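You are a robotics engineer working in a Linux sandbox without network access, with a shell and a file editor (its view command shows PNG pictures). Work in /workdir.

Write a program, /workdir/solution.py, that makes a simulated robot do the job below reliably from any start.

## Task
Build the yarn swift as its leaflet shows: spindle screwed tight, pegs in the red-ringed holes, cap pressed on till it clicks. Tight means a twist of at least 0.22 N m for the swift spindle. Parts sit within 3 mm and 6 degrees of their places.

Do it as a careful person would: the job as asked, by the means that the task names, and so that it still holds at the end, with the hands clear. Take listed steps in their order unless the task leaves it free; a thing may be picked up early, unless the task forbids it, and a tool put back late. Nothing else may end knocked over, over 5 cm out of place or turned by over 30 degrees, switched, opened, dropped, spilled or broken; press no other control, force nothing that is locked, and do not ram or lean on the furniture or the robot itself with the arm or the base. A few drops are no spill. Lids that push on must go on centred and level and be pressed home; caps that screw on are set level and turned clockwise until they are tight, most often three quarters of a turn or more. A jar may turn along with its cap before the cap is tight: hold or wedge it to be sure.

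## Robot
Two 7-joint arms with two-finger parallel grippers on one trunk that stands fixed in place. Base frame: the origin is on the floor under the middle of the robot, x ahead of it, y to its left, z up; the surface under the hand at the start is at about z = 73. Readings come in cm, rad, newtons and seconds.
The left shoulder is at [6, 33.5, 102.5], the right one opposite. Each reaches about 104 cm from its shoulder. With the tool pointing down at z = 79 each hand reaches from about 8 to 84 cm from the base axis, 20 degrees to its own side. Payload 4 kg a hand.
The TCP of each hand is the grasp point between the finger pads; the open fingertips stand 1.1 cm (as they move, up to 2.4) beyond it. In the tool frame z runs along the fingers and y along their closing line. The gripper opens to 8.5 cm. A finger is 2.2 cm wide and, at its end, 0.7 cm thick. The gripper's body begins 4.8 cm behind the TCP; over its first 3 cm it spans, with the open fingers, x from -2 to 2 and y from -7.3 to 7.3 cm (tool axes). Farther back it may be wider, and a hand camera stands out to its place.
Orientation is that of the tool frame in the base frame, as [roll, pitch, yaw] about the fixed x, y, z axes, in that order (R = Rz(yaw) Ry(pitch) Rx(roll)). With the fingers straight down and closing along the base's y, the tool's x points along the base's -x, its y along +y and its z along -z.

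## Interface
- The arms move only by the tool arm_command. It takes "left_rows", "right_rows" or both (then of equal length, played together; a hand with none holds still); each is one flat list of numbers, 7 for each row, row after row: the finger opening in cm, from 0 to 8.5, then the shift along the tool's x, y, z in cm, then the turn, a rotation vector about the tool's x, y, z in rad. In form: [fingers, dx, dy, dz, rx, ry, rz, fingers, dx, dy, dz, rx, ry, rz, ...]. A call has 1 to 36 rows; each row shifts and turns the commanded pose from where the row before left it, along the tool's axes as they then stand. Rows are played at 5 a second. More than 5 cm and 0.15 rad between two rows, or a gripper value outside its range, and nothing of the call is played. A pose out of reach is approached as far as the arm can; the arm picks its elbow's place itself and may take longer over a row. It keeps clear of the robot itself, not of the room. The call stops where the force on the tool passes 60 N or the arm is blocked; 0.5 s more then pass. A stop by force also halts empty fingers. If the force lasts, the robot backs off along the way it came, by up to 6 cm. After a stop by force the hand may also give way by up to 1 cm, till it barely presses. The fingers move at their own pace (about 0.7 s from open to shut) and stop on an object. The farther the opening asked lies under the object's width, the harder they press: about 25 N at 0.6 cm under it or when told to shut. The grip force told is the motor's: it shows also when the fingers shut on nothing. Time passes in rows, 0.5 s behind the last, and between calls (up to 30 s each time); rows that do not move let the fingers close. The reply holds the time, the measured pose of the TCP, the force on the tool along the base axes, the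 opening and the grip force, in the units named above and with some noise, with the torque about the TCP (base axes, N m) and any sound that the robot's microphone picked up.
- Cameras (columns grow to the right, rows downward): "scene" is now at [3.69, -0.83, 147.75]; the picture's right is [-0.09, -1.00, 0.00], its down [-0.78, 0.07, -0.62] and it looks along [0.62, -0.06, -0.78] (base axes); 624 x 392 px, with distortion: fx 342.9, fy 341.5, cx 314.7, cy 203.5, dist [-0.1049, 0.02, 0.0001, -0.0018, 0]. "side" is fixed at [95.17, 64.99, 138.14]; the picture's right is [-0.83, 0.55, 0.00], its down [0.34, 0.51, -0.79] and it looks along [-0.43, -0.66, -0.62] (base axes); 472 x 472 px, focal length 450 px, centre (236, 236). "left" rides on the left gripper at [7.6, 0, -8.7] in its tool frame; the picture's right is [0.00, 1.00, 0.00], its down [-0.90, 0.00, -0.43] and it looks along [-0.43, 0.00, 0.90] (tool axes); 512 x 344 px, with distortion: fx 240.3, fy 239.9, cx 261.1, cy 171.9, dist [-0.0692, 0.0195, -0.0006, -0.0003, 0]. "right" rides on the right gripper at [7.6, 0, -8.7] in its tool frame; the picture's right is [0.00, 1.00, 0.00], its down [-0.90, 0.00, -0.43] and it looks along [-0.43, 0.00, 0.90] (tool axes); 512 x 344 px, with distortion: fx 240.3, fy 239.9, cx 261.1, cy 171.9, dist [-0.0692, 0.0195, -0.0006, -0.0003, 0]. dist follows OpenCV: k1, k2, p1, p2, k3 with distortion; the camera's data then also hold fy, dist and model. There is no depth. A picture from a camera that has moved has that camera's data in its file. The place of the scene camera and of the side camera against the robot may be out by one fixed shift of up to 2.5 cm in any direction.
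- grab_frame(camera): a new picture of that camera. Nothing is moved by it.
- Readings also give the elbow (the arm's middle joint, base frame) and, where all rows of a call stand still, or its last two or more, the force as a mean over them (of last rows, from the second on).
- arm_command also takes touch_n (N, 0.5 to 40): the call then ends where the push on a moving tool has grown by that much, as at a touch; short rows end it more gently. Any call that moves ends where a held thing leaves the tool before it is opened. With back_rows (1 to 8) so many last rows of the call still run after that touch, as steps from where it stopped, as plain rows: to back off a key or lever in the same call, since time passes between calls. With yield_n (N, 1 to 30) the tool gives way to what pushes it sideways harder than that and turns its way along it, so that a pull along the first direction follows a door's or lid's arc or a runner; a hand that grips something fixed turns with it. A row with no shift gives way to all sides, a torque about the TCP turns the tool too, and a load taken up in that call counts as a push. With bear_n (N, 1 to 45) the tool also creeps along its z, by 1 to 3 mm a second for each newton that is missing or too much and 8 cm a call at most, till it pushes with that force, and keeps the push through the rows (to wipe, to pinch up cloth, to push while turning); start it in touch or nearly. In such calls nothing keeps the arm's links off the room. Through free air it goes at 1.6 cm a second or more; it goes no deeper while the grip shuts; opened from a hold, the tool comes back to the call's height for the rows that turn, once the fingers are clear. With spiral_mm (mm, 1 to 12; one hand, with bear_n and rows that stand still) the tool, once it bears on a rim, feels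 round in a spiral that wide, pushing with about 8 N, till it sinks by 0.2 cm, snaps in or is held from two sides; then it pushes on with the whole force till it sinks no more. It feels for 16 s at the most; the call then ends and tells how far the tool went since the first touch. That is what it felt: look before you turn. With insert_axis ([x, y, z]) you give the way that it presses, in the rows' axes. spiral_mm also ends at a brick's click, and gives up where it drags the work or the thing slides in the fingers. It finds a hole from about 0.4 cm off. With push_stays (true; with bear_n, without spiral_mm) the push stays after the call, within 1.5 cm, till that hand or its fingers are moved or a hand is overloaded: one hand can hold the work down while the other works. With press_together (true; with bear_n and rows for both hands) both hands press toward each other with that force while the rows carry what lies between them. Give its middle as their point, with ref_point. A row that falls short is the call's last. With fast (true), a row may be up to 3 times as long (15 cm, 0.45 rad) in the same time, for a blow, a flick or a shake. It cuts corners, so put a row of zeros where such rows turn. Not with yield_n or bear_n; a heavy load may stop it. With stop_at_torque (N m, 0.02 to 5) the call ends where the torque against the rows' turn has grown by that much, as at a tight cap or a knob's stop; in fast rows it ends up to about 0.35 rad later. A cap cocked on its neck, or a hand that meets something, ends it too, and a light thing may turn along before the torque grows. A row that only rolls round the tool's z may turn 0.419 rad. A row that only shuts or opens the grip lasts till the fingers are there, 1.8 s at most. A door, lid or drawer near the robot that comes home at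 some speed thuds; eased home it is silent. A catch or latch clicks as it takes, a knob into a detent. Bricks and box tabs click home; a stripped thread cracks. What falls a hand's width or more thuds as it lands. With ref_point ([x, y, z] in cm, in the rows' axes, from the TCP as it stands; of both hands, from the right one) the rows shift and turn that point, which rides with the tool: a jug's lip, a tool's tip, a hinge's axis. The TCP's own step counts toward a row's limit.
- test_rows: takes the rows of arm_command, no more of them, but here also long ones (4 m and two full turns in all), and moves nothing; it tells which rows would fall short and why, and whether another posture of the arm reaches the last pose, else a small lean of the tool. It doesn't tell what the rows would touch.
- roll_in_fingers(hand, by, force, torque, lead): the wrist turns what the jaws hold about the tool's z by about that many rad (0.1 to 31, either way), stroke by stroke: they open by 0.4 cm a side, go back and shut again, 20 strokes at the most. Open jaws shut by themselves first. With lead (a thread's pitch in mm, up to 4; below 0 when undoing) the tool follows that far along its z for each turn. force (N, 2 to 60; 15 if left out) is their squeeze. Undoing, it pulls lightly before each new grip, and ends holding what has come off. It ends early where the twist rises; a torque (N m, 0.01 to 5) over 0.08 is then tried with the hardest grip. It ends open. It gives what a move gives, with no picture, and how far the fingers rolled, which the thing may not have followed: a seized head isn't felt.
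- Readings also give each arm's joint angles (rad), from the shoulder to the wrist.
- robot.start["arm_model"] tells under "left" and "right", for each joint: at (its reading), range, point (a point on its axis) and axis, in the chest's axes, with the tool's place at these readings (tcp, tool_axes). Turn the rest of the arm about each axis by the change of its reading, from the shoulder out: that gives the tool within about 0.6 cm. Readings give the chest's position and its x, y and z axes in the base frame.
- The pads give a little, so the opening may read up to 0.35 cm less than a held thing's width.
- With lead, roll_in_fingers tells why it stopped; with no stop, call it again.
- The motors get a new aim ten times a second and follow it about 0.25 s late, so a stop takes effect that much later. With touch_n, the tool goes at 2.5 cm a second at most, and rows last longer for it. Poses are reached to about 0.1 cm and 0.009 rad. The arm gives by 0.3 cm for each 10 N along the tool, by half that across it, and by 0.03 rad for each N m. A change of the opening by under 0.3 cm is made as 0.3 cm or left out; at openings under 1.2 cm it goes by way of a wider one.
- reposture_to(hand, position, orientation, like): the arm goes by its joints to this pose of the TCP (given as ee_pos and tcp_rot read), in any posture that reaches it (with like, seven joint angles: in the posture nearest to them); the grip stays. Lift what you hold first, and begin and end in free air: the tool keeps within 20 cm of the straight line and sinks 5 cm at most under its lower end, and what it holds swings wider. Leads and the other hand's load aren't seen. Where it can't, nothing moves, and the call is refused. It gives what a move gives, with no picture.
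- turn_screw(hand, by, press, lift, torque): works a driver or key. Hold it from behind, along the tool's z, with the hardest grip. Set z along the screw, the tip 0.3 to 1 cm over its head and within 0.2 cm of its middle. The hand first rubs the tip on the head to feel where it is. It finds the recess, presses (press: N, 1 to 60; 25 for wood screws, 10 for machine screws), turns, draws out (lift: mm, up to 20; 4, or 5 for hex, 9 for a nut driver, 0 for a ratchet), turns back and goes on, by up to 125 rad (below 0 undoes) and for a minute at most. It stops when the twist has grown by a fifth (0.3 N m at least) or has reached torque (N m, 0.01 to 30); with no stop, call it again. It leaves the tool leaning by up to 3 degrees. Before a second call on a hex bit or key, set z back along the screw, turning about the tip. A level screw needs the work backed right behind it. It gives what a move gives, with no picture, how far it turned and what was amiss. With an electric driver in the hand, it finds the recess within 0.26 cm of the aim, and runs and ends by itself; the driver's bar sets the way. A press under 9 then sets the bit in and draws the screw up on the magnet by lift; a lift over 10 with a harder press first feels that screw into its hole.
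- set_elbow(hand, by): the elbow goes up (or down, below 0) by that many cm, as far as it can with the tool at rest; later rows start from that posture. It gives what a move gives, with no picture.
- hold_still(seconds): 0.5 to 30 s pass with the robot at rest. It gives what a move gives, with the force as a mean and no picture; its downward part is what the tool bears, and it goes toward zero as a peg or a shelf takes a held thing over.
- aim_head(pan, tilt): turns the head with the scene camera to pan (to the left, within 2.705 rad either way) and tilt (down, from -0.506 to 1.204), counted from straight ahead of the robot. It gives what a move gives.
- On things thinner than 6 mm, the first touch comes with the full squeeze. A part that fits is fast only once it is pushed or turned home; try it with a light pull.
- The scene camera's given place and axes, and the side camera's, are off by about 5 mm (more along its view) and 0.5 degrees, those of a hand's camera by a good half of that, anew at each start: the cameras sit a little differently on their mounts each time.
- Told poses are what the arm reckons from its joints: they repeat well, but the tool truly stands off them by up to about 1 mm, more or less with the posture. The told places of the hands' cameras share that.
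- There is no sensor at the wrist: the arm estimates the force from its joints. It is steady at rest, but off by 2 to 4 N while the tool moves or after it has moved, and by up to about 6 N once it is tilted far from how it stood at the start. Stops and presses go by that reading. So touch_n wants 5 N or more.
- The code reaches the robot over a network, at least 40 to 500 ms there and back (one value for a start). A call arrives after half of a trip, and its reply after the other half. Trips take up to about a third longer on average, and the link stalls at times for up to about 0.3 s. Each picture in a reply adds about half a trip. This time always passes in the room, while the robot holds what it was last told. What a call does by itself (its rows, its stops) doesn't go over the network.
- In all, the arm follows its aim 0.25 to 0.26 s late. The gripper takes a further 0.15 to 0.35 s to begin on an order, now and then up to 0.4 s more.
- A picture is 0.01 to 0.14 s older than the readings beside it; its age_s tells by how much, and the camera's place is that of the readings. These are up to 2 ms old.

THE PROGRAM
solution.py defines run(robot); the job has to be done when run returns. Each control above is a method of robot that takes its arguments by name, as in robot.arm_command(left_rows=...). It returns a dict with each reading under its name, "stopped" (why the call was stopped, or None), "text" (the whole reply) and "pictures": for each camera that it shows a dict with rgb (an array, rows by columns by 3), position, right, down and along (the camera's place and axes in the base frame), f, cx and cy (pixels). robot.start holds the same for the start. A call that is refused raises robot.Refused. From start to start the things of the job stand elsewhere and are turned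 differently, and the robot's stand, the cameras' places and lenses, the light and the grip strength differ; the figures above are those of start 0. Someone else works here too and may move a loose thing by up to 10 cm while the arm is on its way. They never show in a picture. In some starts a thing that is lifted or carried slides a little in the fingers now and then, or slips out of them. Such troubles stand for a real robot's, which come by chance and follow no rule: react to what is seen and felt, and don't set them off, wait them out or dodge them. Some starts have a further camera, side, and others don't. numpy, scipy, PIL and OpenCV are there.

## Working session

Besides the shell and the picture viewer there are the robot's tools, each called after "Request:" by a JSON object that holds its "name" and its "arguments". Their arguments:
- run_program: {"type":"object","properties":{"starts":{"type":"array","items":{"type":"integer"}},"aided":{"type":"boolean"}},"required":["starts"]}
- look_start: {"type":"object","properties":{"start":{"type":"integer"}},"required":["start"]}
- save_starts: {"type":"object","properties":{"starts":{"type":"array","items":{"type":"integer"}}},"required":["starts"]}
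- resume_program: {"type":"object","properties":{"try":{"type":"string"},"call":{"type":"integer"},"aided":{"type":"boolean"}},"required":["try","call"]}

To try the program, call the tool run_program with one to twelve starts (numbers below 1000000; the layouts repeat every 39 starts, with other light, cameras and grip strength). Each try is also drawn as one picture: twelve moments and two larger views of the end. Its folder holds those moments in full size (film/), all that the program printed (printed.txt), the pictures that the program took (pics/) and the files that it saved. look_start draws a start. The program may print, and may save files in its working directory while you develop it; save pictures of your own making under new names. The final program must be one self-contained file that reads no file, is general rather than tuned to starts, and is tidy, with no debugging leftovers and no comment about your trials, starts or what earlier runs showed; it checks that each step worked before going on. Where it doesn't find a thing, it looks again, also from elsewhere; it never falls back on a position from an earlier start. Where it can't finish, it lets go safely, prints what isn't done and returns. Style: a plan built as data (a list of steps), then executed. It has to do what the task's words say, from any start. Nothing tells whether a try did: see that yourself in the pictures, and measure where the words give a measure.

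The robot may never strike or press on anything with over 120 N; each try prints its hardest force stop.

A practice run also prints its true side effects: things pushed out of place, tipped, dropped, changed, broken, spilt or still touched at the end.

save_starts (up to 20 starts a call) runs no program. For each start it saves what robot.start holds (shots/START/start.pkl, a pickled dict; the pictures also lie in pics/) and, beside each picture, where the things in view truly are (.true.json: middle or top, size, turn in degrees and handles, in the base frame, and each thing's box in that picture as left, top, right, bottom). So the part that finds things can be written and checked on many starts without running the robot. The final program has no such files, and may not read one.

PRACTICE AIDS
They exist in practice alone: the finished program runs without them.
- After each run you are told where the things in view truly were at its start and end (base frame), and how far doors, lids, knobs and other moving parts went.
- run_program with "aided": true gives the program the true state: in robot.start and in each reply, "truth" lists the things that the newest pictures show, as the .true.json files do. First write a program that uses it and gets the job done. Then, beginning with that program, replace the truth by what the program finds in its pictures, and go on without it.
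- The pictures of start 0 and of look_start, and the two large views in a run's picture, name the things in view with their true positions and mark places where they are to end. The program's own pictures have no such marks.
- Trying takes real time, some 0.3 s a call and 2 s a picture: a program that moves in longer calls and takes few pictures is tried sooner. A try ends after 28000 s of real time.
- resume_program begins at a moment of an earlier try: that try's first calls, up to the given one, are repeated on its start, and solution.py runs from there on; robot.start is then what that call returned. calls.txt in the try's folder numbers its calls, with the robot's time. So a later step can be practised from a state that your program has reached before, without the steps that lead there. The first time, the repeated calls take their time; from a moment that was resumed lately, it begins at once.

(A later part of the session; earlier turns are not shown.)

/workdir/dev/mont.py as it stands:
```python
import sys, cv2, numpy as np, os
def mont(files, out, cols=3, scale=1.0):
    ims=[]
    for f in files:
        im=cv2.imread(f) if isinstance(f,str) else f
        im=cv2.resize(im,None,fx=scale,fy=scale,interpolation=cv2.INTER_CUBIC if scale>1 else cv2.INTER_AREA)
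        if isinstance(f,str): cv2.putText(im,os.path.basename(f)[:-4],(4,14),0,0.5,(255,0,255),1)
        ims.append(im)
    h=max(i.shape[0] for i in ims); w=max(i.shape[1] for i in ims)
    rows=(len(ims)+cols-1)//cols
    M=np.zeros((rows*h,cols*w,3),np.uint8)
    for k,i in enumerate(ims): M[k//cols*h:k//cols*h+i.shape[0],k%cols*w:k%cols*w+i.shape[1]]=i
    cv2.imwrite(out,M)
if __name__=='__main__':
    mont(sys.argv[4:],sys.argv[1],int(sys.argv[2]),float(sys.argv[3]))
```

```bash
cd /workdir && cat src/g_cell.py
```

```text
# ---------------------------------------------------------------- the swift

# Where a part goes (its pose on a carrier), by which fitted parts that seat is measured, and
# the heights over the seat at which the part begins to enter, is let go, and comes to rest.
Joint = namedtuple("Joint", "carrier pose marks entry release rest", defaults=(0.0, 0.0))
BASE = ("foot", "cross bar", "spindle", "washer")
PEGS = ("peg 1", "peg 2", "peg 3", "peg 4")
ROTOR = ("dark arm", "pale arm", *PEGS, "cap")
KNOB_TOP = FOOT_HEIGHT + KNOB_HEIGHT
PIN_LEFT = PIN - WASHER_HEIGHT
THREAD, THREAD_PITCH = STUD - FOOT_HEIGHT / 2, 0.125
JOINTS = {
    "cross bar": Joint("foot", flat(0, 0, 0, 90 * DEG), BASE[:1], FOOT_HEIGHT / 2),
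    "spindle": Joint("foot", flat(0, 0, FOOT_HEIGHT), BASE[:2], STUD, THREAD, THREAD),
    "washer": Joint("foot", flat(0, 0, KNOB_TOP), BASE[:3], PIN, 0.6),
    "dark arm": Joint("foot", flat(0, 0, KNOB_TOP + WASHER_HEIGHT, 45 * DEG), BASE, PIN_LEFT),
    "pale arm": Joint("dark arm", flat(0, 0, 0, 90 * DEG), ("dark arm", "spindle"), PIN_LEFT - ARM_HEIGHT / 2),
    "peg 1": Joint("dark arm", flat(RING_AT, 0, ARM_HEIGHT), ("dark arm",), TENON),
    "peg 2": Joint("dark arm", flat(-RING_AT, 0, ARM_HEIGHT), ("dark arm",), TENON),
    "peg 3": Joint("dark arm", flat(0, RING_AT, ARM_HEIGHT), ("pale arm",), TENON),
    "peg 4": Joint("dark arm", flat(0, -RING_AT, ARM_HEIGHT), ("pale arm",), TENON),
    "cap": Joint("dark arm", flat(0, 0, ARM_HEIGHT), ("pale arm", "dark arm", "spindle"), PIN_LEFT - ARM_HEIGHT),
}
PARTS = BASE + ROTOR


def kind_of(name):
    return "peg" if name in PEGS else name


def part_at(name, pose):
    return Thing(kind_of(name), SHAPES[kind_of(name)], pose)


def on_site(name):
    """A part's pose in the finished swift, against the foot."""
    return on_site(JOINTS[name].carrier) @ JOINTS[name].pose if name in JOINTS else np.eye(4)


def nearest_likeness(kind, pose, to):
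    """Of the poses in which a part fills the same place as in pose, the one nearest to another."""
    yaw = yaw_of(inverse(pose) @ to)
    return pose @ turn(Z * (np.round(yaw / np.pi) * np.pi if kind in BARS else yaw))


def room_left(sites, name, points):
    """By how much a thing's points keep out of the way of the bars that are fitted before it."""
    room = np.full(len(sites), np.inf)
    for bar_name in BARS:
        if name not in PARTS or PARTS.index(bar_name) < PARTS.index(name):
            local = np.abs(carry_each(inverse(sites @ on_site(bar_name)), points)[..., :2])
            gap = length(np.maximum(local - SHAPES[bar_name].high[:2], 0)).min(-1)
            needed = 2.0 if bar_name in BASE else 1.0 if name in BARS else 3.0
            room = np.minimum(room, gap - needed)
    return room


def footprint(thing):
    points = carry(thing.pose, thing.shape.skin(1.6))
    return points[np.unique(np.round(points[:, :2] / 1.2), axis=0, return_index=True)[1]]


def site_costs(sites, things):
    """How ill each pose of the foot suits: for what lies in the way there, and for the reach."""
    costs = np.zeros(len(sites))
    for name, thing in things.items():
        if name != "foot":
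            room = room_left(sites, name, footprint(thing))
            in_the_way = np.inf if name in PEGS or name not in PARTS else 6.0
            costs += np.where(room < 0, in_the_way, np.maximum(1 - room / 3, 0) ** 2)
    rings = carry_each(sites, np.array([place_of(on_site(peg)) for peg in PEGS]))
    costs += (np.maximum(rings[..., 0].max(1) - 70, 0) / 6) ** 2 + (sites[:, 1, 3] / 14) ** 2
    costs += (np.maximum(44 - sites[:, 0, 3], 0) / 6) ** 2
    ends = carry_each(sites, circle(10.0, count=4))
    return np.where(on_board(things["board"], ends, 1.0).all(1), costs, np.inf)


def board_poses(board, step, yaws):
    spots = lattice(np.arange(-26, 9, step), np.arange(-40, 41, step))
    return (board.pose @ np.array([flat(x, y, 0) for x, y in spots])[:, None]
            @ np.array([turn(Z * yaw * DEG) for yaw in yaws])).reshape(-1, 4, 4)


# ---------------------------------------------------------------- the work place

# Where both hands look from: offset from the middle of their half of the board, yaw and lean.
STATIONS = (((-4, 0, 27), 80, 0), ((-10, 0, 25), 165, -10), ((-8, 0, 17), 100, 0))
FAR_STATIONS = (((-12, 20, 28), 170, 0), ((-12, 18, 28), 20, 10), ((-22, 0, 28), 110, 0))


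class Cell:
    """The two arms, and what is known of the things on the table."""

    def __init__(self, robot):
        self.arms = [Arm(robot, "left"), Arm(robot, "right")]
        self.things = {}
        self.built = []
        self.floor = SURFACE_GUESS + BOARD_THICKNESS

    def other(self, arm):
        return self.arms[arm is self.arms[0]]

    def free_arms(self):
        return [arm for arm in self.arms if arm.held is None]

    def all_but(self, *names):
        return [thing for name, thing in self.things.items() if name not in names]

    def relief(self, *without):
        return Relief(self.all_but(*without), self.floor - BOARD_THICKNESS)

    def hands(self, view):
        """What of the arms can hide things in this view."""
        return view.hand() + [thing for arm in self.arms for thing in arm.body()
                              if arm.mount is not view.mount or thing.kind not in ("fingers", "palm")]

    def seat(self, name):
        """Where a part belongs, as the swift now stands or is going to."""
        carrier = JOINTS[name].carrier
        return (self.things[carrier].pose if carrier in self.built else self.seat(carrier)) @ JOINTS[name].pose

    def move_built(self, name, motion):
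        """Books a level motion of a fitted part: its group follows, and the other keeps to the axis."""
        group, hub = BASE if name in BASE else ROTOR, place_of(self.things["foot"].pose)
        along = shift((carry(motion, hub) - hub) * [1, 1, 0])
        turned_along = along @ shift(hub) @ turn(Z * yaw_of(motion)) @ shift(-hub)
        for part in self.built:
            thing = self.things[part]
            self.things[part] = thing.at((turned_along if part in group else along) @ thing.pose)

    # ------------------------------------------------------------ moving

    def rest_pose(self, arm):
        return pointing((43, arm.sign * 46, self.floor + 26), arm.sign * 120 * DEG)

    def travel(self, arm, goal):
        """Takes the hand over things to the goal; the other one gives way if it must."""
        other, relief = self.other(arm), self.relief()
        poses = route(arm, goal, relief, other)
        for giving_way in (other, arm):
            if poses is None and giving_way.held is None:
                self.park(giving_way)
                poses = route(arm, goal, relief, other)
        if poses is None:
            raise Setback(f"the {arm.side} hand has no free way")
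        if not fly({arm: poses}):
            raise Setback(f"the {arm.side} hand did not get there ({arm.stopped or 'out of reach'})")

    def park(self, arm):
        """Takes an empty hand out of the way, into an easy posture."""
        goal = self.rest_pose(arm)
        if length(place_of(arm.pose - goal)) > 1:
            poses = route(arm, goal, self.relief(), self.other(arm))
            fly({arm: poses or sweep(arm.aim, raised(arm.aim, max(goal[2, 3] + 6 - arm.aim[2, 3], 0)))})
        self.unwind(arm, goal)

    def unwind(self, arm, goal):
        """Goes to the goal by the joints, if the posture is far from the easy one there."""
        now, easy = arm.chain.solve([arm.aim, goal])[0]
        if np.abs(arm.joints - now)[:6].max() > 1.1 or abs(arm.joints[6] - easy[6]) > 3:
            arm.call("reposture_to", position=place_of(goal).tolist(), like=easy.tolist(),
                     orientation=Rotation.from_matrix(goal[:3, :3]).as_euler("xyz").tolist())

    # ------------------------------------------------------------ looking

    def look_from(self, centres, offset, yaw, lean):
        """One view from each free hand, in mirrored poses beside the two centres."""
        relief, moves = self.relief(), {}
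        for arm, centre in zip(self.arms, centres):
            if arm.held is None:
                goal = pointing(centre + np.multiply(offset, (1, arm.sign, 1)), arm.sign * yaw * DEG,
                                lean * DEG, arm.sign * yaw * DEG)
                arm.opening = FULL_OPENING
                if arm.pose[2, 3] > self.floor + 22:
                    self.unwind(arm, goal)
                moves[arm] = route(arm, goal, relief, self.other(arm)) or [arm.aim]
        fly(moves)
        return [arm.look() for arm in moves]

    def halves(self):
        return carry(self.things["board"].pose, [(-8, 22, 0), (-8, -22, 0)])

    def survey(self):
        """Finds the board, learns how the cameras sit on the hands, and finds all the parts."""
        self.things = {}
        high = self.floor + 33
        fly({arm: sweep(arm.aim, raised(arm.aim, max(high - arm.aim[2, 3], 0))) for arm in self.arms})
        pairs, board = [], None
        for x, yaw, lean in ((46, 20, 12), (52, 90, 0), (40, 40, 25)):
            pairs.append(self.look_from(np.zeros((2, 3)), (x, 26, high), yaw, lean))
            board = find_board(sum(pairs, []), self.floor)
            if board:
                break
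        if board is None:
            raise Setback("the green board does not show")
        self.set_board(board)
        pairs += [self.look_from(self.halves(), *station) for station in STATIONS]
        by_hand, views = list(zip(*pairs)), sum(pairs, [])
        self.set_mounts(by_hand, [rough_mount(own) for own in by_hand])
        self.find_loose(BARS, views)
        bars = [self.things[name] for name in BARS if name in self.things]
        mounts, higher = calibrate(by_hand, bars, [self.things["leaflet"]])
        self.set_mounts(by_hand, mounts)
        self.floor += higher
        self.things = {}
        self.set_board(find_board(views, self.floor) or board)
        self.find_loose(BARS + PEGS + ("washer", "spindle", "cap"), views)

    def set_mounts(self, views_by_hand, mounts):
        for arm, views, mount in zip(self.arms, views_by_hand, mounts):
            arm.mount = mount
            for view in views:
                view.mount = mount

    def set_board(self, board):
        self.things["board"] = board
        self.things["leaflet"] = part_at("leaflet", board.pose @ shift(LEAFLET_AT))

    def find_loose(self, names, views):
        for name in names:
            found = find(kind_of(name), views, self.things["board"], self.all_but("board", name))
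            if found:
                self.things[name] = found

    def locate(self, name, views):
        """Measures a part, with all that is fixed to it. Tells whether it is still about where it was."""
        group = [part for part in self.built if (part in BASE) == (name in BASE)] if name in self.built else [name]
        others = self.all_but(*group) + self.hands(views[-1])[1:]
        spread = (0.5, 0.5, 0.1 if name in self.built else 0, 0, 0, 0.06)
        motion, share, amount = refit([self.things[part] for part in group], views, others, spread, (12, 4, 3, 2))
        if share < 0.42 or amount < 20:
            return False
        if name in self.built:
            self.move_built(name, motion)
        else:
            self.things[name] = self.things[name].at(motion @ self.things[name].pose)
        return True

    def find_again(self, name, views):
        """Measures a part, or seeks it all over the views. Tells whether it was found."""
        if name in self.things and self.locate(name, views):
            return True
        board, kind = self.things["board"], kind_of(name)
        if name in self.built:
            last = self.things[name].pose
            found = find(kind, views, board, self.all_but("board", *self.built), last[2, 3] - self.floor)
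            if found:
                self.move_built(name, nearest_likeness(kind, found.pose, last) @ inverse(last))
        else:
            found = find(kind, views, board, self.all_but("board", name))
            if found:
                self.things[name] = found
        return found is not None

    def search(self, names, places=()):
        """Looks for parts: near these places, then over the board, then round it."""
        def lookouts():
            for target in places:
                for arm in sorted(self.free_arms(), key=lambda arm: -arm.sign * target[1]):
                    if self.watch(arm, target, (10, 25, 40), (28, 34)):
                        yield [arm.look()]
                        break
            for arm in self.free_arms():
                self.park(arm)
            for station in STATIONS + FAR_STATIONS:
                yield self.look_from(self.halves(), *station)

        missing, views = list(names), []
        for new in lookouts():
            views += new
            missing = [name for name in missing if not self.find_again(name, views)]
            if not missing:
                return
        raise Setback(f"the {missing[0]} does not show anywhere")

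    def watch(self, arm, target, leans=(45, 58), distances=(19, 23, 28), across=None):
        """Brings the hand's camera to where it sees the target well."""
        other = self.other(arm)
        blockers = other.body()[:2] + [thing for thing in self.things.values()
                                   if thing.distance(target[None])[0] > 2.5]
        arm.opening = FULL_OPENING
        relief = self.relief()
        for tool in islice(ranked_viewpoints(arm, other, target, relief, blockers, leans, distances, across), 6):
            if np.allclose(tool, arm.aim) and arm.width > FULL_OPENING - 0.2:
                return True
            poses = route(arm, tool, relief, other)
            if poses and fly({arm: poses}):
                return True
        return False

    def compare(self, name, part, views, frame, spread):
        """Measures a part, free to move by that spread in that frame, and the parts that it goes on.

        Returns its pose and its seat in the first view's reckoning, or None for a pose if it is not there.
        """
        seat, marks = self.seat(name), JOINTS[name].marks
        spreads, sights = [], []
        part_links = [unknown(spreads, spread, frame)]
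        mark_links = group_links(spreads, [self.things[mark] for mark in marks], (0.3, 0.3, 0.08, 0.002, 0.002, 0.03), seat)
        for n, view in enumerate(views):
            astray = [unknown(spreads, (0.15,) * 3 + (0.003,) * 3, shift(place_of(seat)), -1)] if n else []
            hands = [thing for thing in self.hands(view) if thing.kind in ("fingers", "palm")]
            sights.append(Sight(view, part, hands + self.all_but(name), part_links + astray))
            sights += [Sight(view, self.things[mark], hands + [part] + self.all_but(mark, name), links + astray)
                       for mark, links in zip(marks, mark_links)]
        values, scores = adjust(sights, spreads, (12, 4, 3, 2, 2))
        is_part = np.array([sight.thing is part for sight in sights])
        part_shows, marks_show = (np.dot(scores[which].sum(0), (1, -0.4)) > 0 for which in (is_part, ~is_part))
        if not marks_show:
            raise Setback(f"the {marks[0]} is not where it was")
        measured = seat @ twist(values[1])
        self.move_built(marks[0], measured @ inverse(seat))
        return frame @ twist(values[0]) @ inverse(frame) @ part.pose if part_shows else None, measured

    def measure(self, arm, views):
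        """Measures how the held part sits in the fingers. Returns its seat, as the first view has it."""
        name, tool = arm.held_name, views[0].tool
        pose, seat = self.compare(name, arm.held.at(tool @ arm.held.pose), views, tool @ shift(Z * 1.5),
                                  (0.3, 0.04, 0.3, 0.008, 0.05, 0.008))
        if pose is None:
            raise Setback(f"the {name} does not sit in the fingers as it should")
        arm.held = arm.held.at(inverse(tool) @ pose)
        return seat

    def confirm(self, name, views, height=0.0):
        """Checks that a part stands in its seat, that high over it, and books it as fitted."""
        expected = part_at(name, raised(self.seat(name), height))
        pose, seat = self.compare(name, expected, views, expected.pose, (0.1, 0.1, 0.3, 0.02, 0.02, 0.02))
        self.built = [part for part in self.built if part != name]
        self.things.pop(name, None)
        if pose is None:
            raise Setback(f"the {name} does not show in its seat")
        off = inverse(raised(seat, height)) @ pose
        if length(place_of(off)) > 0.28 or length(rotation_vector(off)) > 0.1:
            self.things[name] = expected.at(pose)
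            raise Setback(f"the {name} is {length(place_of(off)):.1f} cm off its seat")
        self.things[name] = expected.at(raised(self.seat(name), height))
        self.built.append(name)

    # ------------------------------------------------------------ handling

    def pick(self, name, transfer):
        """Takes a part from where it lies and lifts it clear."""
        arm, (spin, grip) = transfer.arm, transfer.hold
        planned = self.things[name].pose
        arm.opening = transfer.opening
        self.travel(arm, raised(planned @ spin @ grip, HOVER))
        if not self.locate(name, [arm.look()]):
            raise Setback(f"the {name} is not where it was")
        part = self.things[name]
        tool = part.pose @ spin @ grip
        arm.go(raised(tool, HOVER - 1))
        if not arm.go(tool, step=0.5, touch_n=8) and arm.pose[2, 3] > tool[2, 3] + 0.3:
            raise Setback(f"the fingers met something above the {name}")
        arm.fingers(WIDTHS[part.kind] - SQUEEZE)
        if abs(arm.width - WIDTHS[part.kind] + 0.1) > 0.45:
            raise Setback(f"the fingers did not close on the {name}")
        arm.held, arm.held_name = self.things.pop(name).at(inverse(grip)), name
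        if not arm.go(raised(arm.aim, 3.0), step=0.8):
            raise Setback(f"the {name} did not come up ({arm.stopped})")

    def let_go(self, arm):
        """Opens the fingers and lifts them off the part."""
        part, arm.held = arm.held.at(arm.pose @ arm.held.pose), None
        self.things[arm.held_name] = part
        arm.fingers(WIDTHS[part.kind] + PLAY[1])
        arm.go(raised(arm.aim, HOVER), step=1.2)

    def set_down(self, arm, goal):
        """Carries the held part to a pose on the board and leaves it there."""
        tool = goal @ inverse(arm.held.pose)
        self.travel(arm, raised(tool, 1.5))
        if not arm.go(raised(tool, -0.15), step=0.2, touch_n=6) and arm.pose[2, 3] > tool[2, 3] + 0.5:
            raise Setback(f"the {arm.held_name} met something on its way down")
        self.let_go(arm)
        self.things[arm.held_name].pose = goal

    def line_up(self, arm, tool, seat, height):
        """Brings the held part, last seen with the tool at that pose, that high over its seat.

        Returns how far it was off to the side.
        """
        now = tool @ arm.held.pose
        goal = raised(nearest_likeness(arm.held.kind, seat, now), height)
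        wanted = goal @ inverse(now) @ arm.pose
        nose, misses = carry(arm.held.pose, Z * arm.held.shape.low[2]), []
        for gain in (1.0, 0.8, 0.6):
            off, miss = inverse(arm.pose) @ wanted, carry(wanted, nose) - carry(arm.pose, nose)
            misses.append(length(miss[:2]))
            if misses[-1] < 0.04 and abs(miss[2]) < 0.2 and length(rotation_vector(off)) < 0.01:
                break
            arm.go(arm.aim @ twist(gain * np.r_[place_of(off), rotation_vector(off)]), step=0.6)
        return misses[0]
```

```bash
cd /workdir && cat src/h_job.py src/i_plan.py; cat dev/build.py dev/z_dev.py 2>/dev/null || ls dev src
```

```text
# ---------------------------------------------------------------- the steps

TWIST = 0.3
# What a hand sweeps as it rolls about its fingers, in the tool's frame.
ROLLING_HAND = Shape([rod((4.5, 2.4), (7.5, -4), (7.5, -8)), rod((10.3, -7.5), (10.3, -16)),
                      rod((4.7, -16), (4.7, -35))])


class Job(Cell):
    """The steps of the plan. Each one checks its outcome, and raises a Setback if it failed."""

    def holder_of(self, name):
        return next((arm for arm in self.arms if arm.held and arm.held_name == name), None)

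    def ways(self, name, start, goals, entry=0.0):
        relief = self.relief(name)
        return transfers(kind_of(name), start, goals, self.arms, relief, relief, entry)

    def free_poses(self, name, site):
        """Poses on the board in which a part is out of the way, at the nearest few spots."""
        part, board = self.things[name], self.things["board"]
        yaws = np.arange(0, 180 if name in BARS else 360, 30)
        rests = [np.eye(4)] if name in BARS or name == "washer" else [lying(part.kind, 0, 0, 0, 0)]
        rests += [np.eye(4)] if name == "cap" else []
        poses = np.vstack([board_poses(board, 3.0, yaws) @ rest for rest in rests])
        points = carry_each(poses, part.shape.skin(1.6))
        relief = Relief(self.all_but(name), self.floor - 1)
        fit = on_board(board, points, -1.0 if name in BARS else 3.0).all(1)
        fit &= relief.clear(points * [1, 1, 0] + Z * (self.floor + 1.2), 2.2)
        poses, points = poses[fit], points[fit]
        poses = poses[[room_left(site[None], name, some)[0] > 1 for some in points]]
        middles = carry_each(poses, ((part.shape.low + part.shape.high) / 2)[None])[:, 0]
        far = length(middles - middle_of(part)) + np.maximum(middles[:, 0] - 62, 0)
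        return poses[np.argsort(far)[:48]]

    def set_aside(self, name, site):
        """Lays a part out of the way, so that it can be fitted from there with one grip."""
        seat = self.seat(name) if self.built else site @ on_site(name)
        goals = self.free_poses(name, site)
        if not len(goals):
            raise Setback(f"there is no room to lay the {name} down")
        there, onward = (self.ways(name, start, goals) for start in (self.things[name].pose, seat))
        costs = [first.cost + min(second.cost, 40) for first, second in zip(there, onward)]
        if not np.isfinite(min(costs)):
            raise Setback(f"no hand can take the {name} as it lies")
        way = there[np.argmin(costs)]
        self.pick(name, way)
        self.set_down(way.arm, way.goal)

    def make_room(self, site):
        for name in PARTS[1:]:
            loose = name in self.things and name not in self.built
            if loose and room_left(site[None], name, footprint(self.things[name]))[0] < -0.7:
                self.set_aside(name, site)

    def set_out(self, name):
        """Puts the foot where there is room for the whole swift, unless it lies there already."""
        missing = [part for part in PARTS if part not in self.things]
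        if missing:
            self.search(missing)
        foot = self.things[name].pose
        sites = np.vstack([foot[None], board_poses(self.things["board"], 1.5, np.arange(0, 180, 15))])
        costs = site_costs(sites, self.things) + 1.5 * (np.arange(len(sites)) > 0)
        if costs.argmin() > 0:
            best = np.argsort(costs)[:6]
            self.make_room(sites[best[0]])
            costs[best] = site_costs(sites[best], self.things)
            ways = self.ways(name, foot, sites[best])
            way = ways[np.argmin(costs[best] + [0.3 * way.cost for way in ways])]
            if way.arm is None:
                raise Setback(f"no hand can take the {name} as it lies")
            self.pick(name, way)
            self.set_down(way.arm, way.goal)
            if not self.locate(name, [way.arm.look()]):
                raise Setback(f"the {name} is not where it was put")
        self.built = [name]

    def fetch(self, name):
        """Takes a part with a grip that can fit it, laying it down anew first if it must."""
        site, entry = self.things["foot"].pose, JOINTS[name].entry
        self.make_room(site)
        for _ in range(3):
            way = self.ways(name, self.things[name].pose, [self.seat(name)], entry)[0]
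            if way.cost < 12:
                break
            self.set_aside(name, site)
        if way.arm is None:
            raise Setback(f"no grip serves to fit the {name}")
        self.pick(name, way)
        way.arm.destination = inverse(self.seat(name)) @ way.goal
        return way.arm

    def bring_over(self, arm, name):
        """Holds a part just over its seat, lined up by both cameras. Returns the seat."""
        entry, helper = JOINTS[name].entry, self.other(arm)
        self.travel(arm, raised(self.seat(name) @ arm.destination @ inverse(arm.held.pose), entry + 1.4))
        mouth = place_of(self.seat(name)) + Z * (entry + arm.held.shape.low[2] + 0.4)
        watching = self.watch(helper, mouth, across=mouth - place_of(arm.pose @ arm.mount))
        for rounds in range(4):
            views = [arm.look()] + [helper.look()] * watching
            seat = self.measure(arm, views)
            if self.line_up(arm, views[0].tool, seat, entry + 0.35) < 0.12 and rounds:
                break
        return seat

    def fit(self, name):
        """Lowers a part into its seat and lets it go."""
        arm, joint = self.holder_of(name) or self.fetch(name), JOINTS[name]
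        seat = self.bring_over(arm, name)

        def height():
            return (arm.pose @ arm.held.pose)[2, 3] - seat[2, 3]

        arm.go(raised(arm.aim, joint.release - height() - 0.2), step=0.15, touch_n=6)
        if name == "cap" and height() < 1.0:
            arm.go(raised(arm.aim, -height() - 1.2), step=0.1, touch_n=30)
        if height() > joint.release + 0.3:
            raise Setback(f"the {name} did not go in")
        self.let_go(arm)
        self.confirm(name, [arm.look(), self.other(arm).look()], joint.rest)

    def holds(self, arm, sweeping):
        """Grips on the ends of the base that keep clear of a rolling hand, with their costs."""
        tools = np.array([self.things[name].pose @ turn(Z * end) @ shift([8.3, 0, 0.25 + 1.1 * np.sin(tilt)])
                          @ turn(Y * tilt) @ DOWN @ turn(Z * roll) @ shift(-Z * fingertip(WIDTHS[name]))
                          for name in BASE[:2] for end in (0, np.pi) for roll in (0, np.pi)
                          for tilt in np.arange(25, 61, 5) * DEG])
        costs, _ = hand_costs(arm, tools, self.relief(*BASE[:2]), WIDTHS["foot"] + PLAY[1], HOVER)
        points = hand_points(arm, WIDTHS["foot"])
        gaps = np.array([sweeping.distance(carry(tool, points)).min() for tool in tools])
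        costs += np.where(gaps < 1.5, np.inf, 4 - gaps) - 0.15 * arm.sign * tools[:, 1, 3]
        return tools, costs

    def tighten(self, name):
        """Screws the spindle down with one hand while the other keeps the base from turning."""
        knob = raised(self.seat(name), 1.3 + fingertip(WIDTHS[name]))
        turning = np.array([pose @ DOWN for pose in likenesses(name, knob)])
        plans = []
        for arm in self.arms:
            costs, wrists = hand_costs(arm, turning, self.relief(name), WIDTHS[name] + PLAY[0], HOVER)
            costs += 0.3 * np.abs(wrists)
            holds, hold_costs = self.holds(self.other(arm), Thing("palm", ROLLING_HAND, turning[0]))
            plans.append((costs.min() + hold_costs.min(), arm, turning[costs.argmin()], holds[hold_costs.argmin()]))
        cost, arm, tool, hold = min(plans, key=lambda plan: plan[0])
        if not np.isfinite(cost):
            raise Setback("the hands cannot both get at the base")
        helper, foot = self.other(arm), self.things["foot"]
        tool, hold = inverse(foot.pose) @ tool, inverse(foot.pose) @ hold

        def close_in(hand, grip, opening):
            hand.opening = opening
            self.travel(hand, raised(self.things["foot"].pose @ grip, HOVER))
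            if not self.locate("foot", [hand.look()]):
                raise Setback("the base is not where it was")
            goal = self.things["foot"].pose @ grip
            hand.go(raised(goal, HOVER - 1))
            if not hand.go(goal, step=0.5, touch_n=8) and hand.pose[2, 3] > goal[2, 3] + 0.3:
                raise Setback("the fingers met something above the base")

        close_in(helper, hold, WIDTHS["foot"] + PLAY[1])
        helper.fingers(WIDTHS["foot"] - SQUEEZE)
        close_in(arm, tool, WIDTHS[name] + PLAY[0])
        for _ in range(5):
            arm.call("roll_in_fingers", by=31.0, force=20, torque=TWIST, lead=10 * THREAD_PITCH)
            if arm.stopped:
                break
        arm.fingers(WIDTHS[name] + PLAY[1])
        helper.fingers(WIDTHS["foot"] + PLAY[1])
        arm.go(raised(arm.aim, HOVER + 1), step=1.5)
        helper.go(raised(helper.aim, HOVER), step=1.5)
        self.confirm(name, [arm.look(), helper.look()])

    def look_round(self, _):
        self.survey()

    def recover(self, name):
        """After a setback: frees the hands, and looks for the part and the swift again."""
        places = []
        for arm in self.arms:
            if arm.held and arm.width < WIDTHS[arm.held.kind] - 0.5:
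                places.append(np.r_[place_of(arm.pose @ arm.held.pose)[:2], self.floor])
                arm.held = None
            if arm.held is None and arm.width < FULL_OPENING - 1:
                arm.fingers(arm.width + 1.5)
            if arm.pose[2, 3] < self.floor + 22:
                arm.go(raised(arm.aim, 5.0), step=1.2)
        if "board" in self.things:
            sought = [part for part in ("foot", "dark arm") if part in self.built]
            sought += [name] if name in PARTS and name not in self.built and not self.holder_of(name) else []
            places += [place_of(self.things[part].pose) for part in sought[::-1] if part in self.things]
            self.search(sought, places)


# ---------------------------------------------------------------- the plan

Step = namedtuple("Step", "action part")
PLAN = [
    Step("look_round", "parts"),
    Step("set_out", "foot"),
    Step("fit", "cross bar"),
    Step("fit", "spindle"),
    Step("tighten", "spindle"),
    Step("fit", "washer"),
    Step("fit", "dark arm"),
    Step("fit", "pale arm"),
    *(Step("fit", peg) for peg in PEGS),
    Step("fit", "cap"),
]
ATTEMPTS = 6


def carry_out(job, step, refusal):
    """Does one step, looking again and starting over after each setback. Tells whether it worked."""
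    for attempt in range(ATTEMPTS):
        try:
            if attempt:
                job.recover(step.part)
            getattr(job, step.action)(step.part)
            return True
        except (Setback, refusal) as trouble:
            print(f"{step.action.replace('_', ' ')} {step.part}: {trouble}")
    return False


def run(robot):
    job = Job(robot)
    for number, step in enumerate(PLAN):
        if not carry_out(job, step, robot.Refused):
            print("Not done:", ", ".join(f"{action.replace('_', ' ')} {part}" for action, part in PLAN[number:]))
            break
import sys, glob, base64, zlib
src=''.join(open(f).read() for f in sorted(glob.glob('/workdir/src/*.py')))
args=sys.argv[1:]
if args:
    resume=base64.b64encode(zlib.compress(open(args[1],'rb').read())).decode() if len(args)>1 else None
    src+=open('/workdir/dev/z_dev.py').read()+f'\nRESUME={resume!r}\n'+open(args[0]).read()
open('/workdir/solution.py','w').write(src)
print(len(src.splitlines()),'lines')


# ================================================================ development hooks
import pickle, time as _time, base64, zlib
np.set_printoptions(suppress=True, linewidth=200, precision=3)
LOG = open('log.txt', 'w')
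COUNT = [0, 0]
def note(*a):
    print(*a, file=LOG, flush=True)
def six(P):
    return np.r_[P[:3, 3], rotation_vector(P)]
class Spy:
    def __init__(s, robot):
        s._r = robot; s.start = robot.start; s.Refused = robot.Refused; s.truth = {}; s.t = 0; s.pics = []
    def __getattr__(s, name):
        f = getattr(s._r, name)
        def call(**k):
            r = f(**k); COUNT[0] += 1
            if name == 'grab_frame':
                p = r['pictures'][k['camera']]; s.pics.append(dict(p, call=COUNT[0], cam=k['camera']))
                note(f'  #{COUNT[0]} look {k["camera"]} pic{len(s.pics)-1}')
                return r
            s.t = r.get('time', s.t); s.last = r
            sides = [h for h in ('left', 'right') if h + '_rows' in k or k.get('hand') == h] or ['left', 'right']
            o = {a: b for a, b in k.items() if not a.endswith('_rows') and a not in ('like', 'orientation', 'hand')}
            n = max([len(b) // 7 for a, b in k.items() if a.endswith('_rows')] + [0])
            for h in sides:
                if h + '_ee_pos' not in r: note(r['text']); break
                note(f'  #{COUNT[0]} t{s.t:.1f} {name[:7]} {h[0]} n{n} {o or ""} p{r[h+"_ee_pos"]} w{r[h+"_width"]} F{r[h+"_wrist_force"]} M{r[h+"_moment"]}',
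                     f'q{np.round(r[h+"_joint angles"],1).tolist()}' if n > 8 or name == 'reposture_to' else '', r['stopped'] or '')
            extra = [l for l in r['text'].split('\n') if not l.startswith(('left_', 'right_', 'time', 'chest', 'head'))]
            if extra and (o or 'ound' in r['text']): note('     >', ' | '.join(extra)[:400])
            return r
        return call
def overlay(view, things, blockers, scale=3, pad=20):
    im = cv2.resize(np.clip(view.image[:, :, ::-1], 0, 255).astype(np.uint8), None, fx=scale, fy=scale, interpolation=cv2.INTER_CUBIC)
    allp = [np.zeros((0, 2))]
    for t, bl in zip(things, blockers):
        _, px, nr, w = visible_edges(view, t, bl); allp.append(px)
        for p, ww in zip(px, w):
            cv2.circle(im, tuple(int(v) for v in np.round(((p + 0.5) * scale - 0.5) * 16)), 14, (255, 255, 0) if ww > 0.35 else (255, 0, 255), -1, cv2.LINE_AA, 4)
    allp = np.vstack(allp)
    if len(allp):
        lo = np.maximum((allp.min(0) - pad) * scale, 0).astype(int); hi = ((allp.max(0) + pad) * scale).astype(int)
        im = im[lo[1]:hi[1], lo[0]:hi[0]]
    return im
_adjust = adjust
DRAW = [None]
def adjust(sights, spreads, reaches):
    values, scores = _adjust(sights, spreads, reaches)
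    if DRAW[0]:
        COUNT[1] += 1
        note(f'     fit{COUNT[1]} {DRAW[0]}', *values.round(3), ' '.join(f'{s.thing.kind[:4]}:{a:.0f}/{b:.0f}' for s, (a, b) in zip(sights, scores)))
        for k, v in enumerate(dict.fromkeys(s.view for s in sights)):
            ss = [s for s in sights if s.view is v]
            cv2.imwrite(f'fit{COUNT[1]:03d}_{k}.jpg', overlay(v, [moved(s, values) for s in ss], [s.blockers for s in ss]))
    return values, scores
def trace(cls, name, draw=False):
    if not hasattr(cls, name): return
    f = getattr(cls, name)
    def g(self, *a, **k):
        d = ' '.join(x if isinstance(x, str) else x.side if isinstance(x, Arm) else getattr(x, 'part', '') if isinstance(x, tuple) and hasattr(x, 'part') else f'[{x.arm.side} cost {x.cost:.1f} open {x.opening:.1f}]' if isinstance(x, Transfer) else '' for x in a)
        note(f'{name} {d}'); old = DRAW[0]; DRAW[0] = name if draw else None
        try: return f(self, *a, **k)
        except Setback as e:
            note(f'  SETBACK in {name}: {e}'); raise
        finally: DRAW[0] = old
    setattr(cls, name, g)
for _n in ('survey', 'pick', 'let_go', 'park', 'watch', 'travel', 'line_up', 'search', 'set_down', 'set_aside', 'recover', 'fit', 'tighten', 'set_out', 'find_again', 'find_loose', 'bring_over'):
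    trace(Job, _n)
for _n in ('locate', 'compare'):
    trace(Job, _n, True)
def state(cell, number):
    return dict(things={n: (t.kind, t.pose) for n, t in cell.things.items()}, built=list(cell.built), floor=cell.floor, number=number,
                arms=[dict(mount=a.mount, aim=a.aim, opening=a.opening, held=a.held and (a.held.kind, a.held.pose), held_name=a.held_name, destination=a.destination) for a in cell.arms],
                model=cell.arms[0].robot.start['arm_model'], call=COUNT[0])
SEEN = {}
def save(cell, tag, number):
    note(f'=== {tag} at call {COUNT[0]}')
    for n, t in cell.things.items():
        if n != 'leaflet' and (n not in SEEN or not np.allclose(SEEN[n], t.pose)):
            note(f'      {n:10s}', t.pose[:3, 3].round(2), t.pose[:3, 2].round(2) if t.pose[2, 2] < .999 else '', round(yaw_of(t.pose) / DEG, 1)); SEEN[n] = t.pose
    pickle.dump(state(cell, number), open(f'state_{COUNT[0]}.pkl', 'wb'))
def begin(robot):
    spy = Spy(robot)
    S = pickle.loads(zlib.decompress(base64.b64decode(RESUME))) if RESUME else None
    if S:
        spy.start = dict(robot.start, arm_model=S['model']); COUNT[0] = S['call']
        spy.start.setdefault('chest position', [0, 0, 102.47]); spy.start.setdefault('chest axes', np.eye(3))
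    cell = Job(spy)
    if S:
        cell.things = {n: Thing(k, SHAPES[k], p) for n, (k, p) in S['things'].items()}; cell.built = S['built']; cell.floor = S['floor']
        for a, d in zip(cell.arms, S['arms']):
            a.mount, a.aim, a.opening, a.held_name, a.destination = d['mount'], d['aim'], d['opening'], d['held_name'], d['destination']
            a.held = d['held'] and Thing(d['held'][0], SHAPES[d['held'][0]], d['held'][1])
    return spy, cell, S['number'] if S else 0
def finish(spy):
    pickle.dump(spy.pics, open('pics.pkl', 'wb'))
STOP = None
def run(robot):
    spy, job, first = begin(robot)
    try:
        for number, step in list(enumerate(PLAN))[first:STOP]:
            if not carry_out(job, step, robot.Refused):
                print('Not done', step); break
            save(job, ' '.join(step), number + 1)
    finally:
        finish(spy)
```

```bash
cd /workdir && grep -n "fit[0-9]" runs/011_start1/log.txt | cut -c1-260 | head -30; ls runs/011_start1 | head -80; cat dev/lib.py; cat dev/lg.sh
```

```text
9:     fit1 locate [-0.083  0.125  0.    -0.    -0.    -0.   ] peg:30/49
23:     fit2 compare [-0.007  0.01  -0.075 -0.003  0.009 -0.001] [ 0.022 -0.013  0.02  -0.    -0.    -0.   ] [-0.083 -0.012 -0.031 -0.    -0.    -0.   ] peg:22/40 dark:170/214 peg:46/66 dark:193/238
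31:     fit3 compare [-0.042  0.004  0.053 -0.002  0.004 -0.001] [-0.009  0.012  0.022  0.    -0.     0.   ] [-0.085 -0.01  -0.038 -0.    -0.    -0.   ] peg:20/41 dark:136/178 peg:50/70 dark:161/206
44:     fit4 compare [-0.051  0.008  0.221 -0.004 -0.002 -0.   ] [-0.036 -0.002  0.025  0.     0.     0.001] [-0.054  0.029 -0.036  0.    -0.001  0.   ] peg:30/50 dark:205/242 peg:64/87 dark:130/174
64:     fit5 locate [ 0.036 -0.024  0.     0.     0.    -0.   ] peg:73/92
78:     fit6 compare [ 0.043  0.037  0.013 -0.002  0.013  0.   ] [ 0.002 -0.062  0.068  0.    -0.    -0.002] [ 0.079 -0.166 -0.002 -0.    -0.     0.   ] peg:44/77 dark:153/186 peg:56/67 dark:238/257
85:     fit7 compare [ 0.002  0.008  0.017  0.    -0.004  0.   ] [ 0.012 -0.023  0.03   0.    -0.     0.001] [ 0.108  0.1    0.135 -0.     0.     0.001] peg:41/76 dark:123/158 peg:55/64 dark:225/250
95:     fit8 compare [0.024 0.024 0.235 0.005 0.004 0.001] [ 0.029  0.009  0.04   0.    -0.     0.   ] [ 0.086 -0.13   0.017 -0.001  0.001  0.001] peg:57/93 dark:148/181 peg:71/87 dark:191/207
111:     fit9 locate [ 0.048 -0.02   0.     0.     0.    -0.   ] peg:72/92
127:     fit10 compare [-0.058 -0.005  0.052  0.002 -0.005  0.   ] [ 0.012 -0.063  0.005  0.001 -0.     0.   ] [ 0.114 -0.088  0.028 -0.    -0.    -0.   ] peg:48/79 pale:434/501 peg:9/61 pale:291/307
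134:     fit11 compare [-0.085  0.002  0.125 -0.001 -0.01  -0.   ] [ 0.021  0.022  0.029  0.001 -0.    -0.   ] [ 0.107 -0.056  0.043 -0.001 -0.     0.   ] peg:46/79 pale:383/447 peg:11/64 pale:273/288
140:     fit12 compare [ 0.016  0.002 -0.015  0.    -0.024  0.   ] [-0.01  -0.013  0.03   0.001 -0.     0.   ] [ 0.103 -0.066  0.042 -0.001 -0.     0.   ] peg:45/78 pale:382/449 peg:9/63 pale:278/293
152:     fit13 locate [-0.11   0.018 -0.044 -0.    -0.    -0.009] [ 0.001  0.002  0.    -0.     0.     0.018] foot:49/59 cros:72/80 spin:25/45 wash:0/1
155:     fit14 locate [ 0.02   0.05   0.021 -0.     0.     0.001] [-0.017 -0.007  0.    -0.     0.     0.   ] dark:335/364 pale:455/481 peg:67/92 peg:15/24
165:     fit15 compare [ 0.184 -0.001 -0.043  0.001  0.026 -0.   ] [ 0.043 -0.136  0.022  0.001 -0.    -0.002] [ 0.098 -0.013  0.038 -0.001  0.    -0.001] peg:48/77 pale:406/469 peg:43/59 pale:292/305
173:     fit16 compare [-0.006  0.005 -0.029  0.001  0.001 -0.   ] [-0.015 -0.022  0.046  0.001 -0.     0.   ] [ 0.088 -0.039  0.056 -0.001 -0.    -0.   ] peg:48/74 pale:428/483 peg:47/63 pale:278/291
186:     fit17 compare [0.05  0.01  0.158 0.006 0.009 0.   ] [ 0.04   0.014  0.037  0.    -0.    -0.003] [ 0.072 -0.038  0.062 -0.     0.001 -0.   ] peg:69/93 pale:435/484 peg:47/63 pale:243/254
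203:     fit18 locate [ 0.133 -0.066  0.     0.     0.     0.   ] peg:72/94
217:     fit19 compare [-0.042  0.039  0.003 -0.004  0.014  0.001] [-0.033 -0.029  0.029  0.001 -0.    -0.   ] [ 0.114 -0.052  0.033 -0.     0.    -0.   ] peg:51/76 pale:230/260 peg:55/68 pale:293/315
224:     fit20 compare [ 0.02   0.004 -0.013  0.001 -0.005 -0.   ] [ 0.034 -0.012  0.04   0.    -0.     0.   ] [ 0.128 -0.038  0.042 -0.     0.    -0.   ] peg:49/77 pale:221/244 peg:52/67 pale:287/306
234:     fit21 compare [-0.008  0.059  0.25   0.006  0.005  0.   ] [ 0.002  0.053  0.005  0.001 -0.     0.001] [ 0.106 -0.053  0.014 -0.001 -0.    -0.001] peg:71/94 pale:200/213 peg:58/85 pale:247/259
252:     fit22 locate [ 0.096 -0.07  -0.    -0.    -0.     0.013] cap:45/65
265:     fit23 compare [ 0.072  0.004  0.181  0.    -0.056  0.   ] [ 0.027  0.035  0.043  0.001 -0.    -0.   ] [ 0.008 -0.009  0.     0.    -0.     0.005] cap:32/43 pale:145/165 dark:117/149 spin:3/16
272:     fit24 compare [ 0.003 -0.007 -0.004  0.    -0.006 -0.   ] [-0.026 -0.014  0.05   0.001  0.     0.001] [ 0.012 -0.006  0.     0.     0.     0.004] cap:33/44 pale:126/141 dark:111/141 spin:2/7
284:     fit25 compare [ 0.066 -0.017  0.061 -0.008 -0.002  0.   ] [ 0.033  0.03   0.026  0.001  0.    -0.   ] [ 0.002 -0.01   0.     0.     0.     0.002] [ 0.094 -0.007  0.012 -0.001 -0.001  0.002] cap:43/65 pale:144/160 dark:131/164 spin:2/6 cap:39/61 pale:2
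calls.txt
film
film.png
fit001_0.jpg
fit002_0.jpg
fit002_1.jpg
fit003_0.jpg
fit003_1.jpg
fit004_0.jpg
fit004_1.jpg
fit005_0.jpg
fit006_0.jpg
fit006_1.jpg
fit007_0.jpg
fit007_1.jpg
fit008_0.jpg
fit008_1.jpg
fit009_0.jpg
fit010_0.jpg
fit010_1.jpg
fit011_0.jpg
fit011_1.jpg
fit012_0.jpg
fit012_1.jpg
fit013_0.jpg
fit014_0.jpg
fit015_0.jpg
fit015_1.jpg
fit016_0.jpg
fit016_1.jpg
fit017_0.jpg
fit017_1.jpg
fit018_0.jpg
fit019_0.jpg
fit019_1.jpg
fit020_0.jpg
fit020_1.jpg
fit021_0.jpg
fit021_1.jpg
fit022_0.jpg
fit023_0.jpg
fit024_0.jpg
fit025_0.jpg
fit025_1.jpg
log.txt
pics
pics.pkl
printed.txt
solution.py
state_170.pkl
state_189.pkl
state_228.pkl
state_247.pkl
state_266.pkl
import pickle, glob, json, sys, os, time
sys.path.insert(0,'/workdir/dev')
from mont import mont
_src=''.join(open(f).read() for f in sorted(glob.glob('/workdir/src/*.py')))
exec(compile(_src,'src','exec'),globals())
open('/tmp/src.py','w').write(_src)
np.set_printoptions(suppress=True,linewidth=200,precision=3)
NAMES={'swift foot':'foot','short cross bar':'cross bar','white nylon washer':'washer','dark swift arm':'dark arm','pale swift arm':'pale arm','skein peg':'peg','swift spindle':'spindle','red spindle cap':'cap','green work board':'board','yarn swift leaflet':'leaflet'}
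def truth(n):
    T={}
    for f in sorted(glob.glob(f'/workdir/shots/{n%39}/pics/*.true.json')):
        for t in json.load(open(f))['things']:
            if t['name'] in NAMES: T[(t['name'],tuple(t['centre']))]=t
    out=[]
    for t in T.values():
        k=NAMES[t['name']]; x,y,z=t['centre']; yaw=t['yaw']*DEG; z0=t['foot_top_z'][0]
        if k in('board','leaflet'): yaw+=np.pi/2; z0=73.9
        if k=='peg': z0+=TENON
        P=flat(x,y,z0,yaw)
        if k=='spindle': P=flat(x,y,z)
        out.append(Thing(k,SHAPES[k],P))
    if not any(t.kind=='board' for t in out):
        p=np.array([t.pose[:2,3] for t in out if t.kind=='peg']); w=[t.pose[:2,3] for t in out if t.kind=='washer'][0]
        a=w-p.mean(0); b=WASHER_POST-PEG_SOCKETS.mean(0); yaw=np.arctan2(a[1],a[0])-np.arctan2(b[1],b[0])
        P=flat(*p.mean(0),73.9,yaw)@shift([*-PEG_SOCKETS.mean(0),0]); out.append(Thing('board',SHAPES['board'],P))
    return out
def draw(view,things,blockers=(),scale=3,crop=True,pad=25):
    im=cv2.resize(np.clip(view.image[:,:,::-1],0,255).astype(np.uint8),None,fx=scale,fy=scale,interpolation=cv2.INTER_CUBIC)
    allp=[]
    for t in things:
        bl=[b for b in blockers if b is not t and b.pose is not t.pose]+(view.hand() if t.kind!='pads' else [])
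        _,px,nr,w=visible_edges(view,t,bl)
        allp.append(px)
        for p,ww in zip(px,w): cv2.circle(im,tuple(int(v) for v in np.round(((p+0.5)*scale-0.5)*16)),16,(255,255,0) if ww>0.35 else (255,0,255),-1,cv2.LINE_AA,4)
    allp=np.vstack(allp)
    if crop and len(allp):
        lo=np.maximum((allp.min(0)-pad)*scale,0).astype(int); hi=((allp.max(0)+pad)*scale).astype(int)
        im=im[lo[1]:hi[1],lo[0]:hi[0]]
    return im
def shots(run):
    return pickle.load(open(f'/workdir/runs/{run}/shots.pkl','rb'))
def pics(run):
    return pickle.load(open(f'/workdir/runs/{run}/pics.pkl','rb'))
def st(run,call):
    return pickle.load(open(f'/workdir/runs/{run}/state_{call}.pkl','rb'))
def pic(run,call,S=None,opening=8.5):
    p=[p for p in pics(run) if p['call']==call][0]
    if S is None: S=pickle.load(open(sorted(glob.glob(f'/workdir/runs/{run}/state_*.pkl'))[0],'rb'))
    return View(p,opening,S['arms'][p['cam']=='right']['mount'])
def section(view,pose,xs,zs,k=60,gain=1.0):
    """picture resampled on the plane through the pose's z axis that faces the camera"""
    e=carry(inverse(pose),place_of(view.camera)); a=np.arctan2(e[1],e[0])+np.pi/2
    x,z=np.meshgrid(np.arange(xs[0],xs[1],1/k),np.arange(zs[1],zs[0],-1/k))
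    px,_=view.project(carry(pose,np.dstack([x*np.cos(a),x*np.sin(a),z])))
    im=cv2.remap(view.image,px[...,0].astype('f'),px[...,1].astype('f'),cv2.INTER_CUBIC)
    im=(255*(np.clip(im*gain,0,255)/255)**0.7).astype(np.uint8)[:,:,::-1].copy()
    for X_ in np.arange(np.ceil(xs[0]*2)/2,xs[1],.5):
        for Z_ in np.arange(np.ceil(zs[0]*2)/2,zs[1],.5):
            cv2.circle(im,(int((X_-xs[0])*k),int((zs[1]-Z_)*k)),2 if X_%1==0 and Z_%1==0 else 1,(255,255,0),-1)
    for Z_ in np.arange(np.ceil(zs[0]),zs[1]): cv2.putText(im,f'{Z_:.0f}',(0,int((zs[1]-Z_)*k)),0,0.4,(0,255,255))
    return im
#!/bin/bash
# usage: lg.sh run from-pattern [lines]
grep -v "joints allow a turn about the tool's z of: \[[-0-9., ]*\]$" /workdir/runs/$1/log.txt | sed -n "/$2/,\$p" | sed 's/; the commanded pose.*//; s/| stopped in row.*//; s/ q\[.*\] / /; s/the force on the tool changed by as much as was asked/TOUCH/; s/ (left hand)//; s/ (right hand)//; s/arm_com //' | grep -v "joints allow a turn about the tool's z of: \[[-0-9., ]*\] *$" | grep -v "^travel\|^line_up\| look " | cut -c1-230 | head -${3:-60}
```

```bash
cd /workdir && python3 dev/mont.py /tmp/m.png 4 0.6 runs/011_start1/fit010_1.jpg runs/011_start1/fit015_1.jpg runs/011_start1/fit021_1.jpg runs/011_start1/fit020_1.jpg; python3 -c "
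from PIL import Image; print(Image.open('/tmp/m.png').size)"; dev/lg.sh 011_start1 "fit peg 4" 30; grep -n "look" runs/011_start1/log.txt | sed -n 30,50p
```

```text
(2488, 377)
fit peg 4
pick peg 4 [right cost 0.2 open 4.0]
  #229 t618.7 r n15  p[65.38, -36.64, 87.96] w4.02 F[0.3, -0.7, -0.5] M[0.14, -0.03, 0.06] 
locate peg 4 
     fit18 locate [ 0.133 -0.066  0.     0.     0.     0.   ] peg:72/94
  #231 t620.5 r n2  p[65.25, -36.82, 87.06] w4.02 F[-0.4, -0.7, -0.5] M[0.19, -0.1, 0.14]  
  #232 t623.3 r n10 {'touch_n': 8} p[65.17, -36.86, 83.03] w4.02 F[-0.6, -1.7, 1.4] M[0.29, -0.22, 0.08] 
  #233 t624.9 r n1  p[65.18, -36.86, 83.05] w1.76 F[-0.5, -1.6, 1.5] M[0.3, -0.21, 0.06]  
  #234 t626.7 r n5  p[65.28, -36.84, 86.09] w1.76 F[-1.4, -0.9, -0.7] M[0.25, -0.41, -0.01]  
bring_over right peg 4
  #235 t630.8 r n16  p[65.69, 2.94, 91.59] w1.76 F[-1.3, -2.0, -0.7] M[0.24, -0.34, 0.01] 
watch left 
  #236 t636.4 l n23  p[69.41, 14.57, 93.6] w8.5 F[1.7, -0.1, -2.1] M[-0.06, 0.22, -0.15] 
compare peg 4    
     fit19 compare [-0.042  0.039  0.003 -0.004  0.014  0.001] [-0.033 -0.029  0.029  0.001 -0.    -0.   ] [ 0.114 -0.052  0.033 -0.     0.    -0.   ] peg:51/76 pale:230/260 peg:55/68 pale:293/315
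  #239 t639.0 r n3  p[65.68, 2.88, 90.63] w1.76 F[-1.9, -1.0, -2.6] M[0.26, -0.38, 0.07]  
  #240 t640.2 r n2  p[65.66, 2.89, 90.63] w1.76 F[-3.4, -0.6, -2.1] M[0.17, -0.56, 0.03]  
compare peg 4    
     fit20 compare [ 0.02   0.004 -0.013  0.001 -0.005 -0.   ] [ 0.034 -0.012  0.04   0.    -0.     0.   ] [ 0.128 -0.038  0.042 -0.     0.    -0.   ] peg:49/77 pale:221/244 peg:52/67 pale:287/306
  #243 t645.5 r n16 {'touch_n': 6} p[65.64, 2.92, 88.47] w1.76 F[-0.9, -1.2, 0.7] M[0.26, -0.2, -0.06] 
let_go right
  #244 t646.9 r n1  p[65.64, 2.92, 88.47] w2.85 F[-0.8, -1.2, 0.5] M[0.23, -0.19, -0.07]  
  #245 t649.0 r n6  p[65.63, 2.9, 93.51] w2.85 F[0.4, 1.1, -2.3] M[-0.05, -0.1, -0.06]  
compare peg 4    
     fit21 compare [-0.008  0.059  0.25   0.006  0.005  0.   ] [ 0.002  0.053  0.005  0.001 -0.     0.001] [ 0.106 -0.053  0.014 -0.001 -0.    -0.001] peg:71/94 pale:200/213 peg:58/85 pale:247/259
=== fit peg 4 at call 247
      foot       [55.84 12.63 73.83]  0.2
      cross bar  [55.84 12.63 73.83]  90.2
      spindle    [55.84 12.63 75.83]  0.2
      washer     [55.84 12.63 79.23]  0.2
214:  #237 look right pic29
215:  #238 look left pic30
221:  #241 look right pic31
222:  #242 look left pic32
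231:  #246 look right pic33
232:  #247 look left pic34
250:  #249 look right pic35
262:  #255 look right pic36
263:  #256 look left pic37
269:  #259 look right pic38
270:  #260 look left pic39
281:  #265 look right pic40
282:  #266 look left pic41
```

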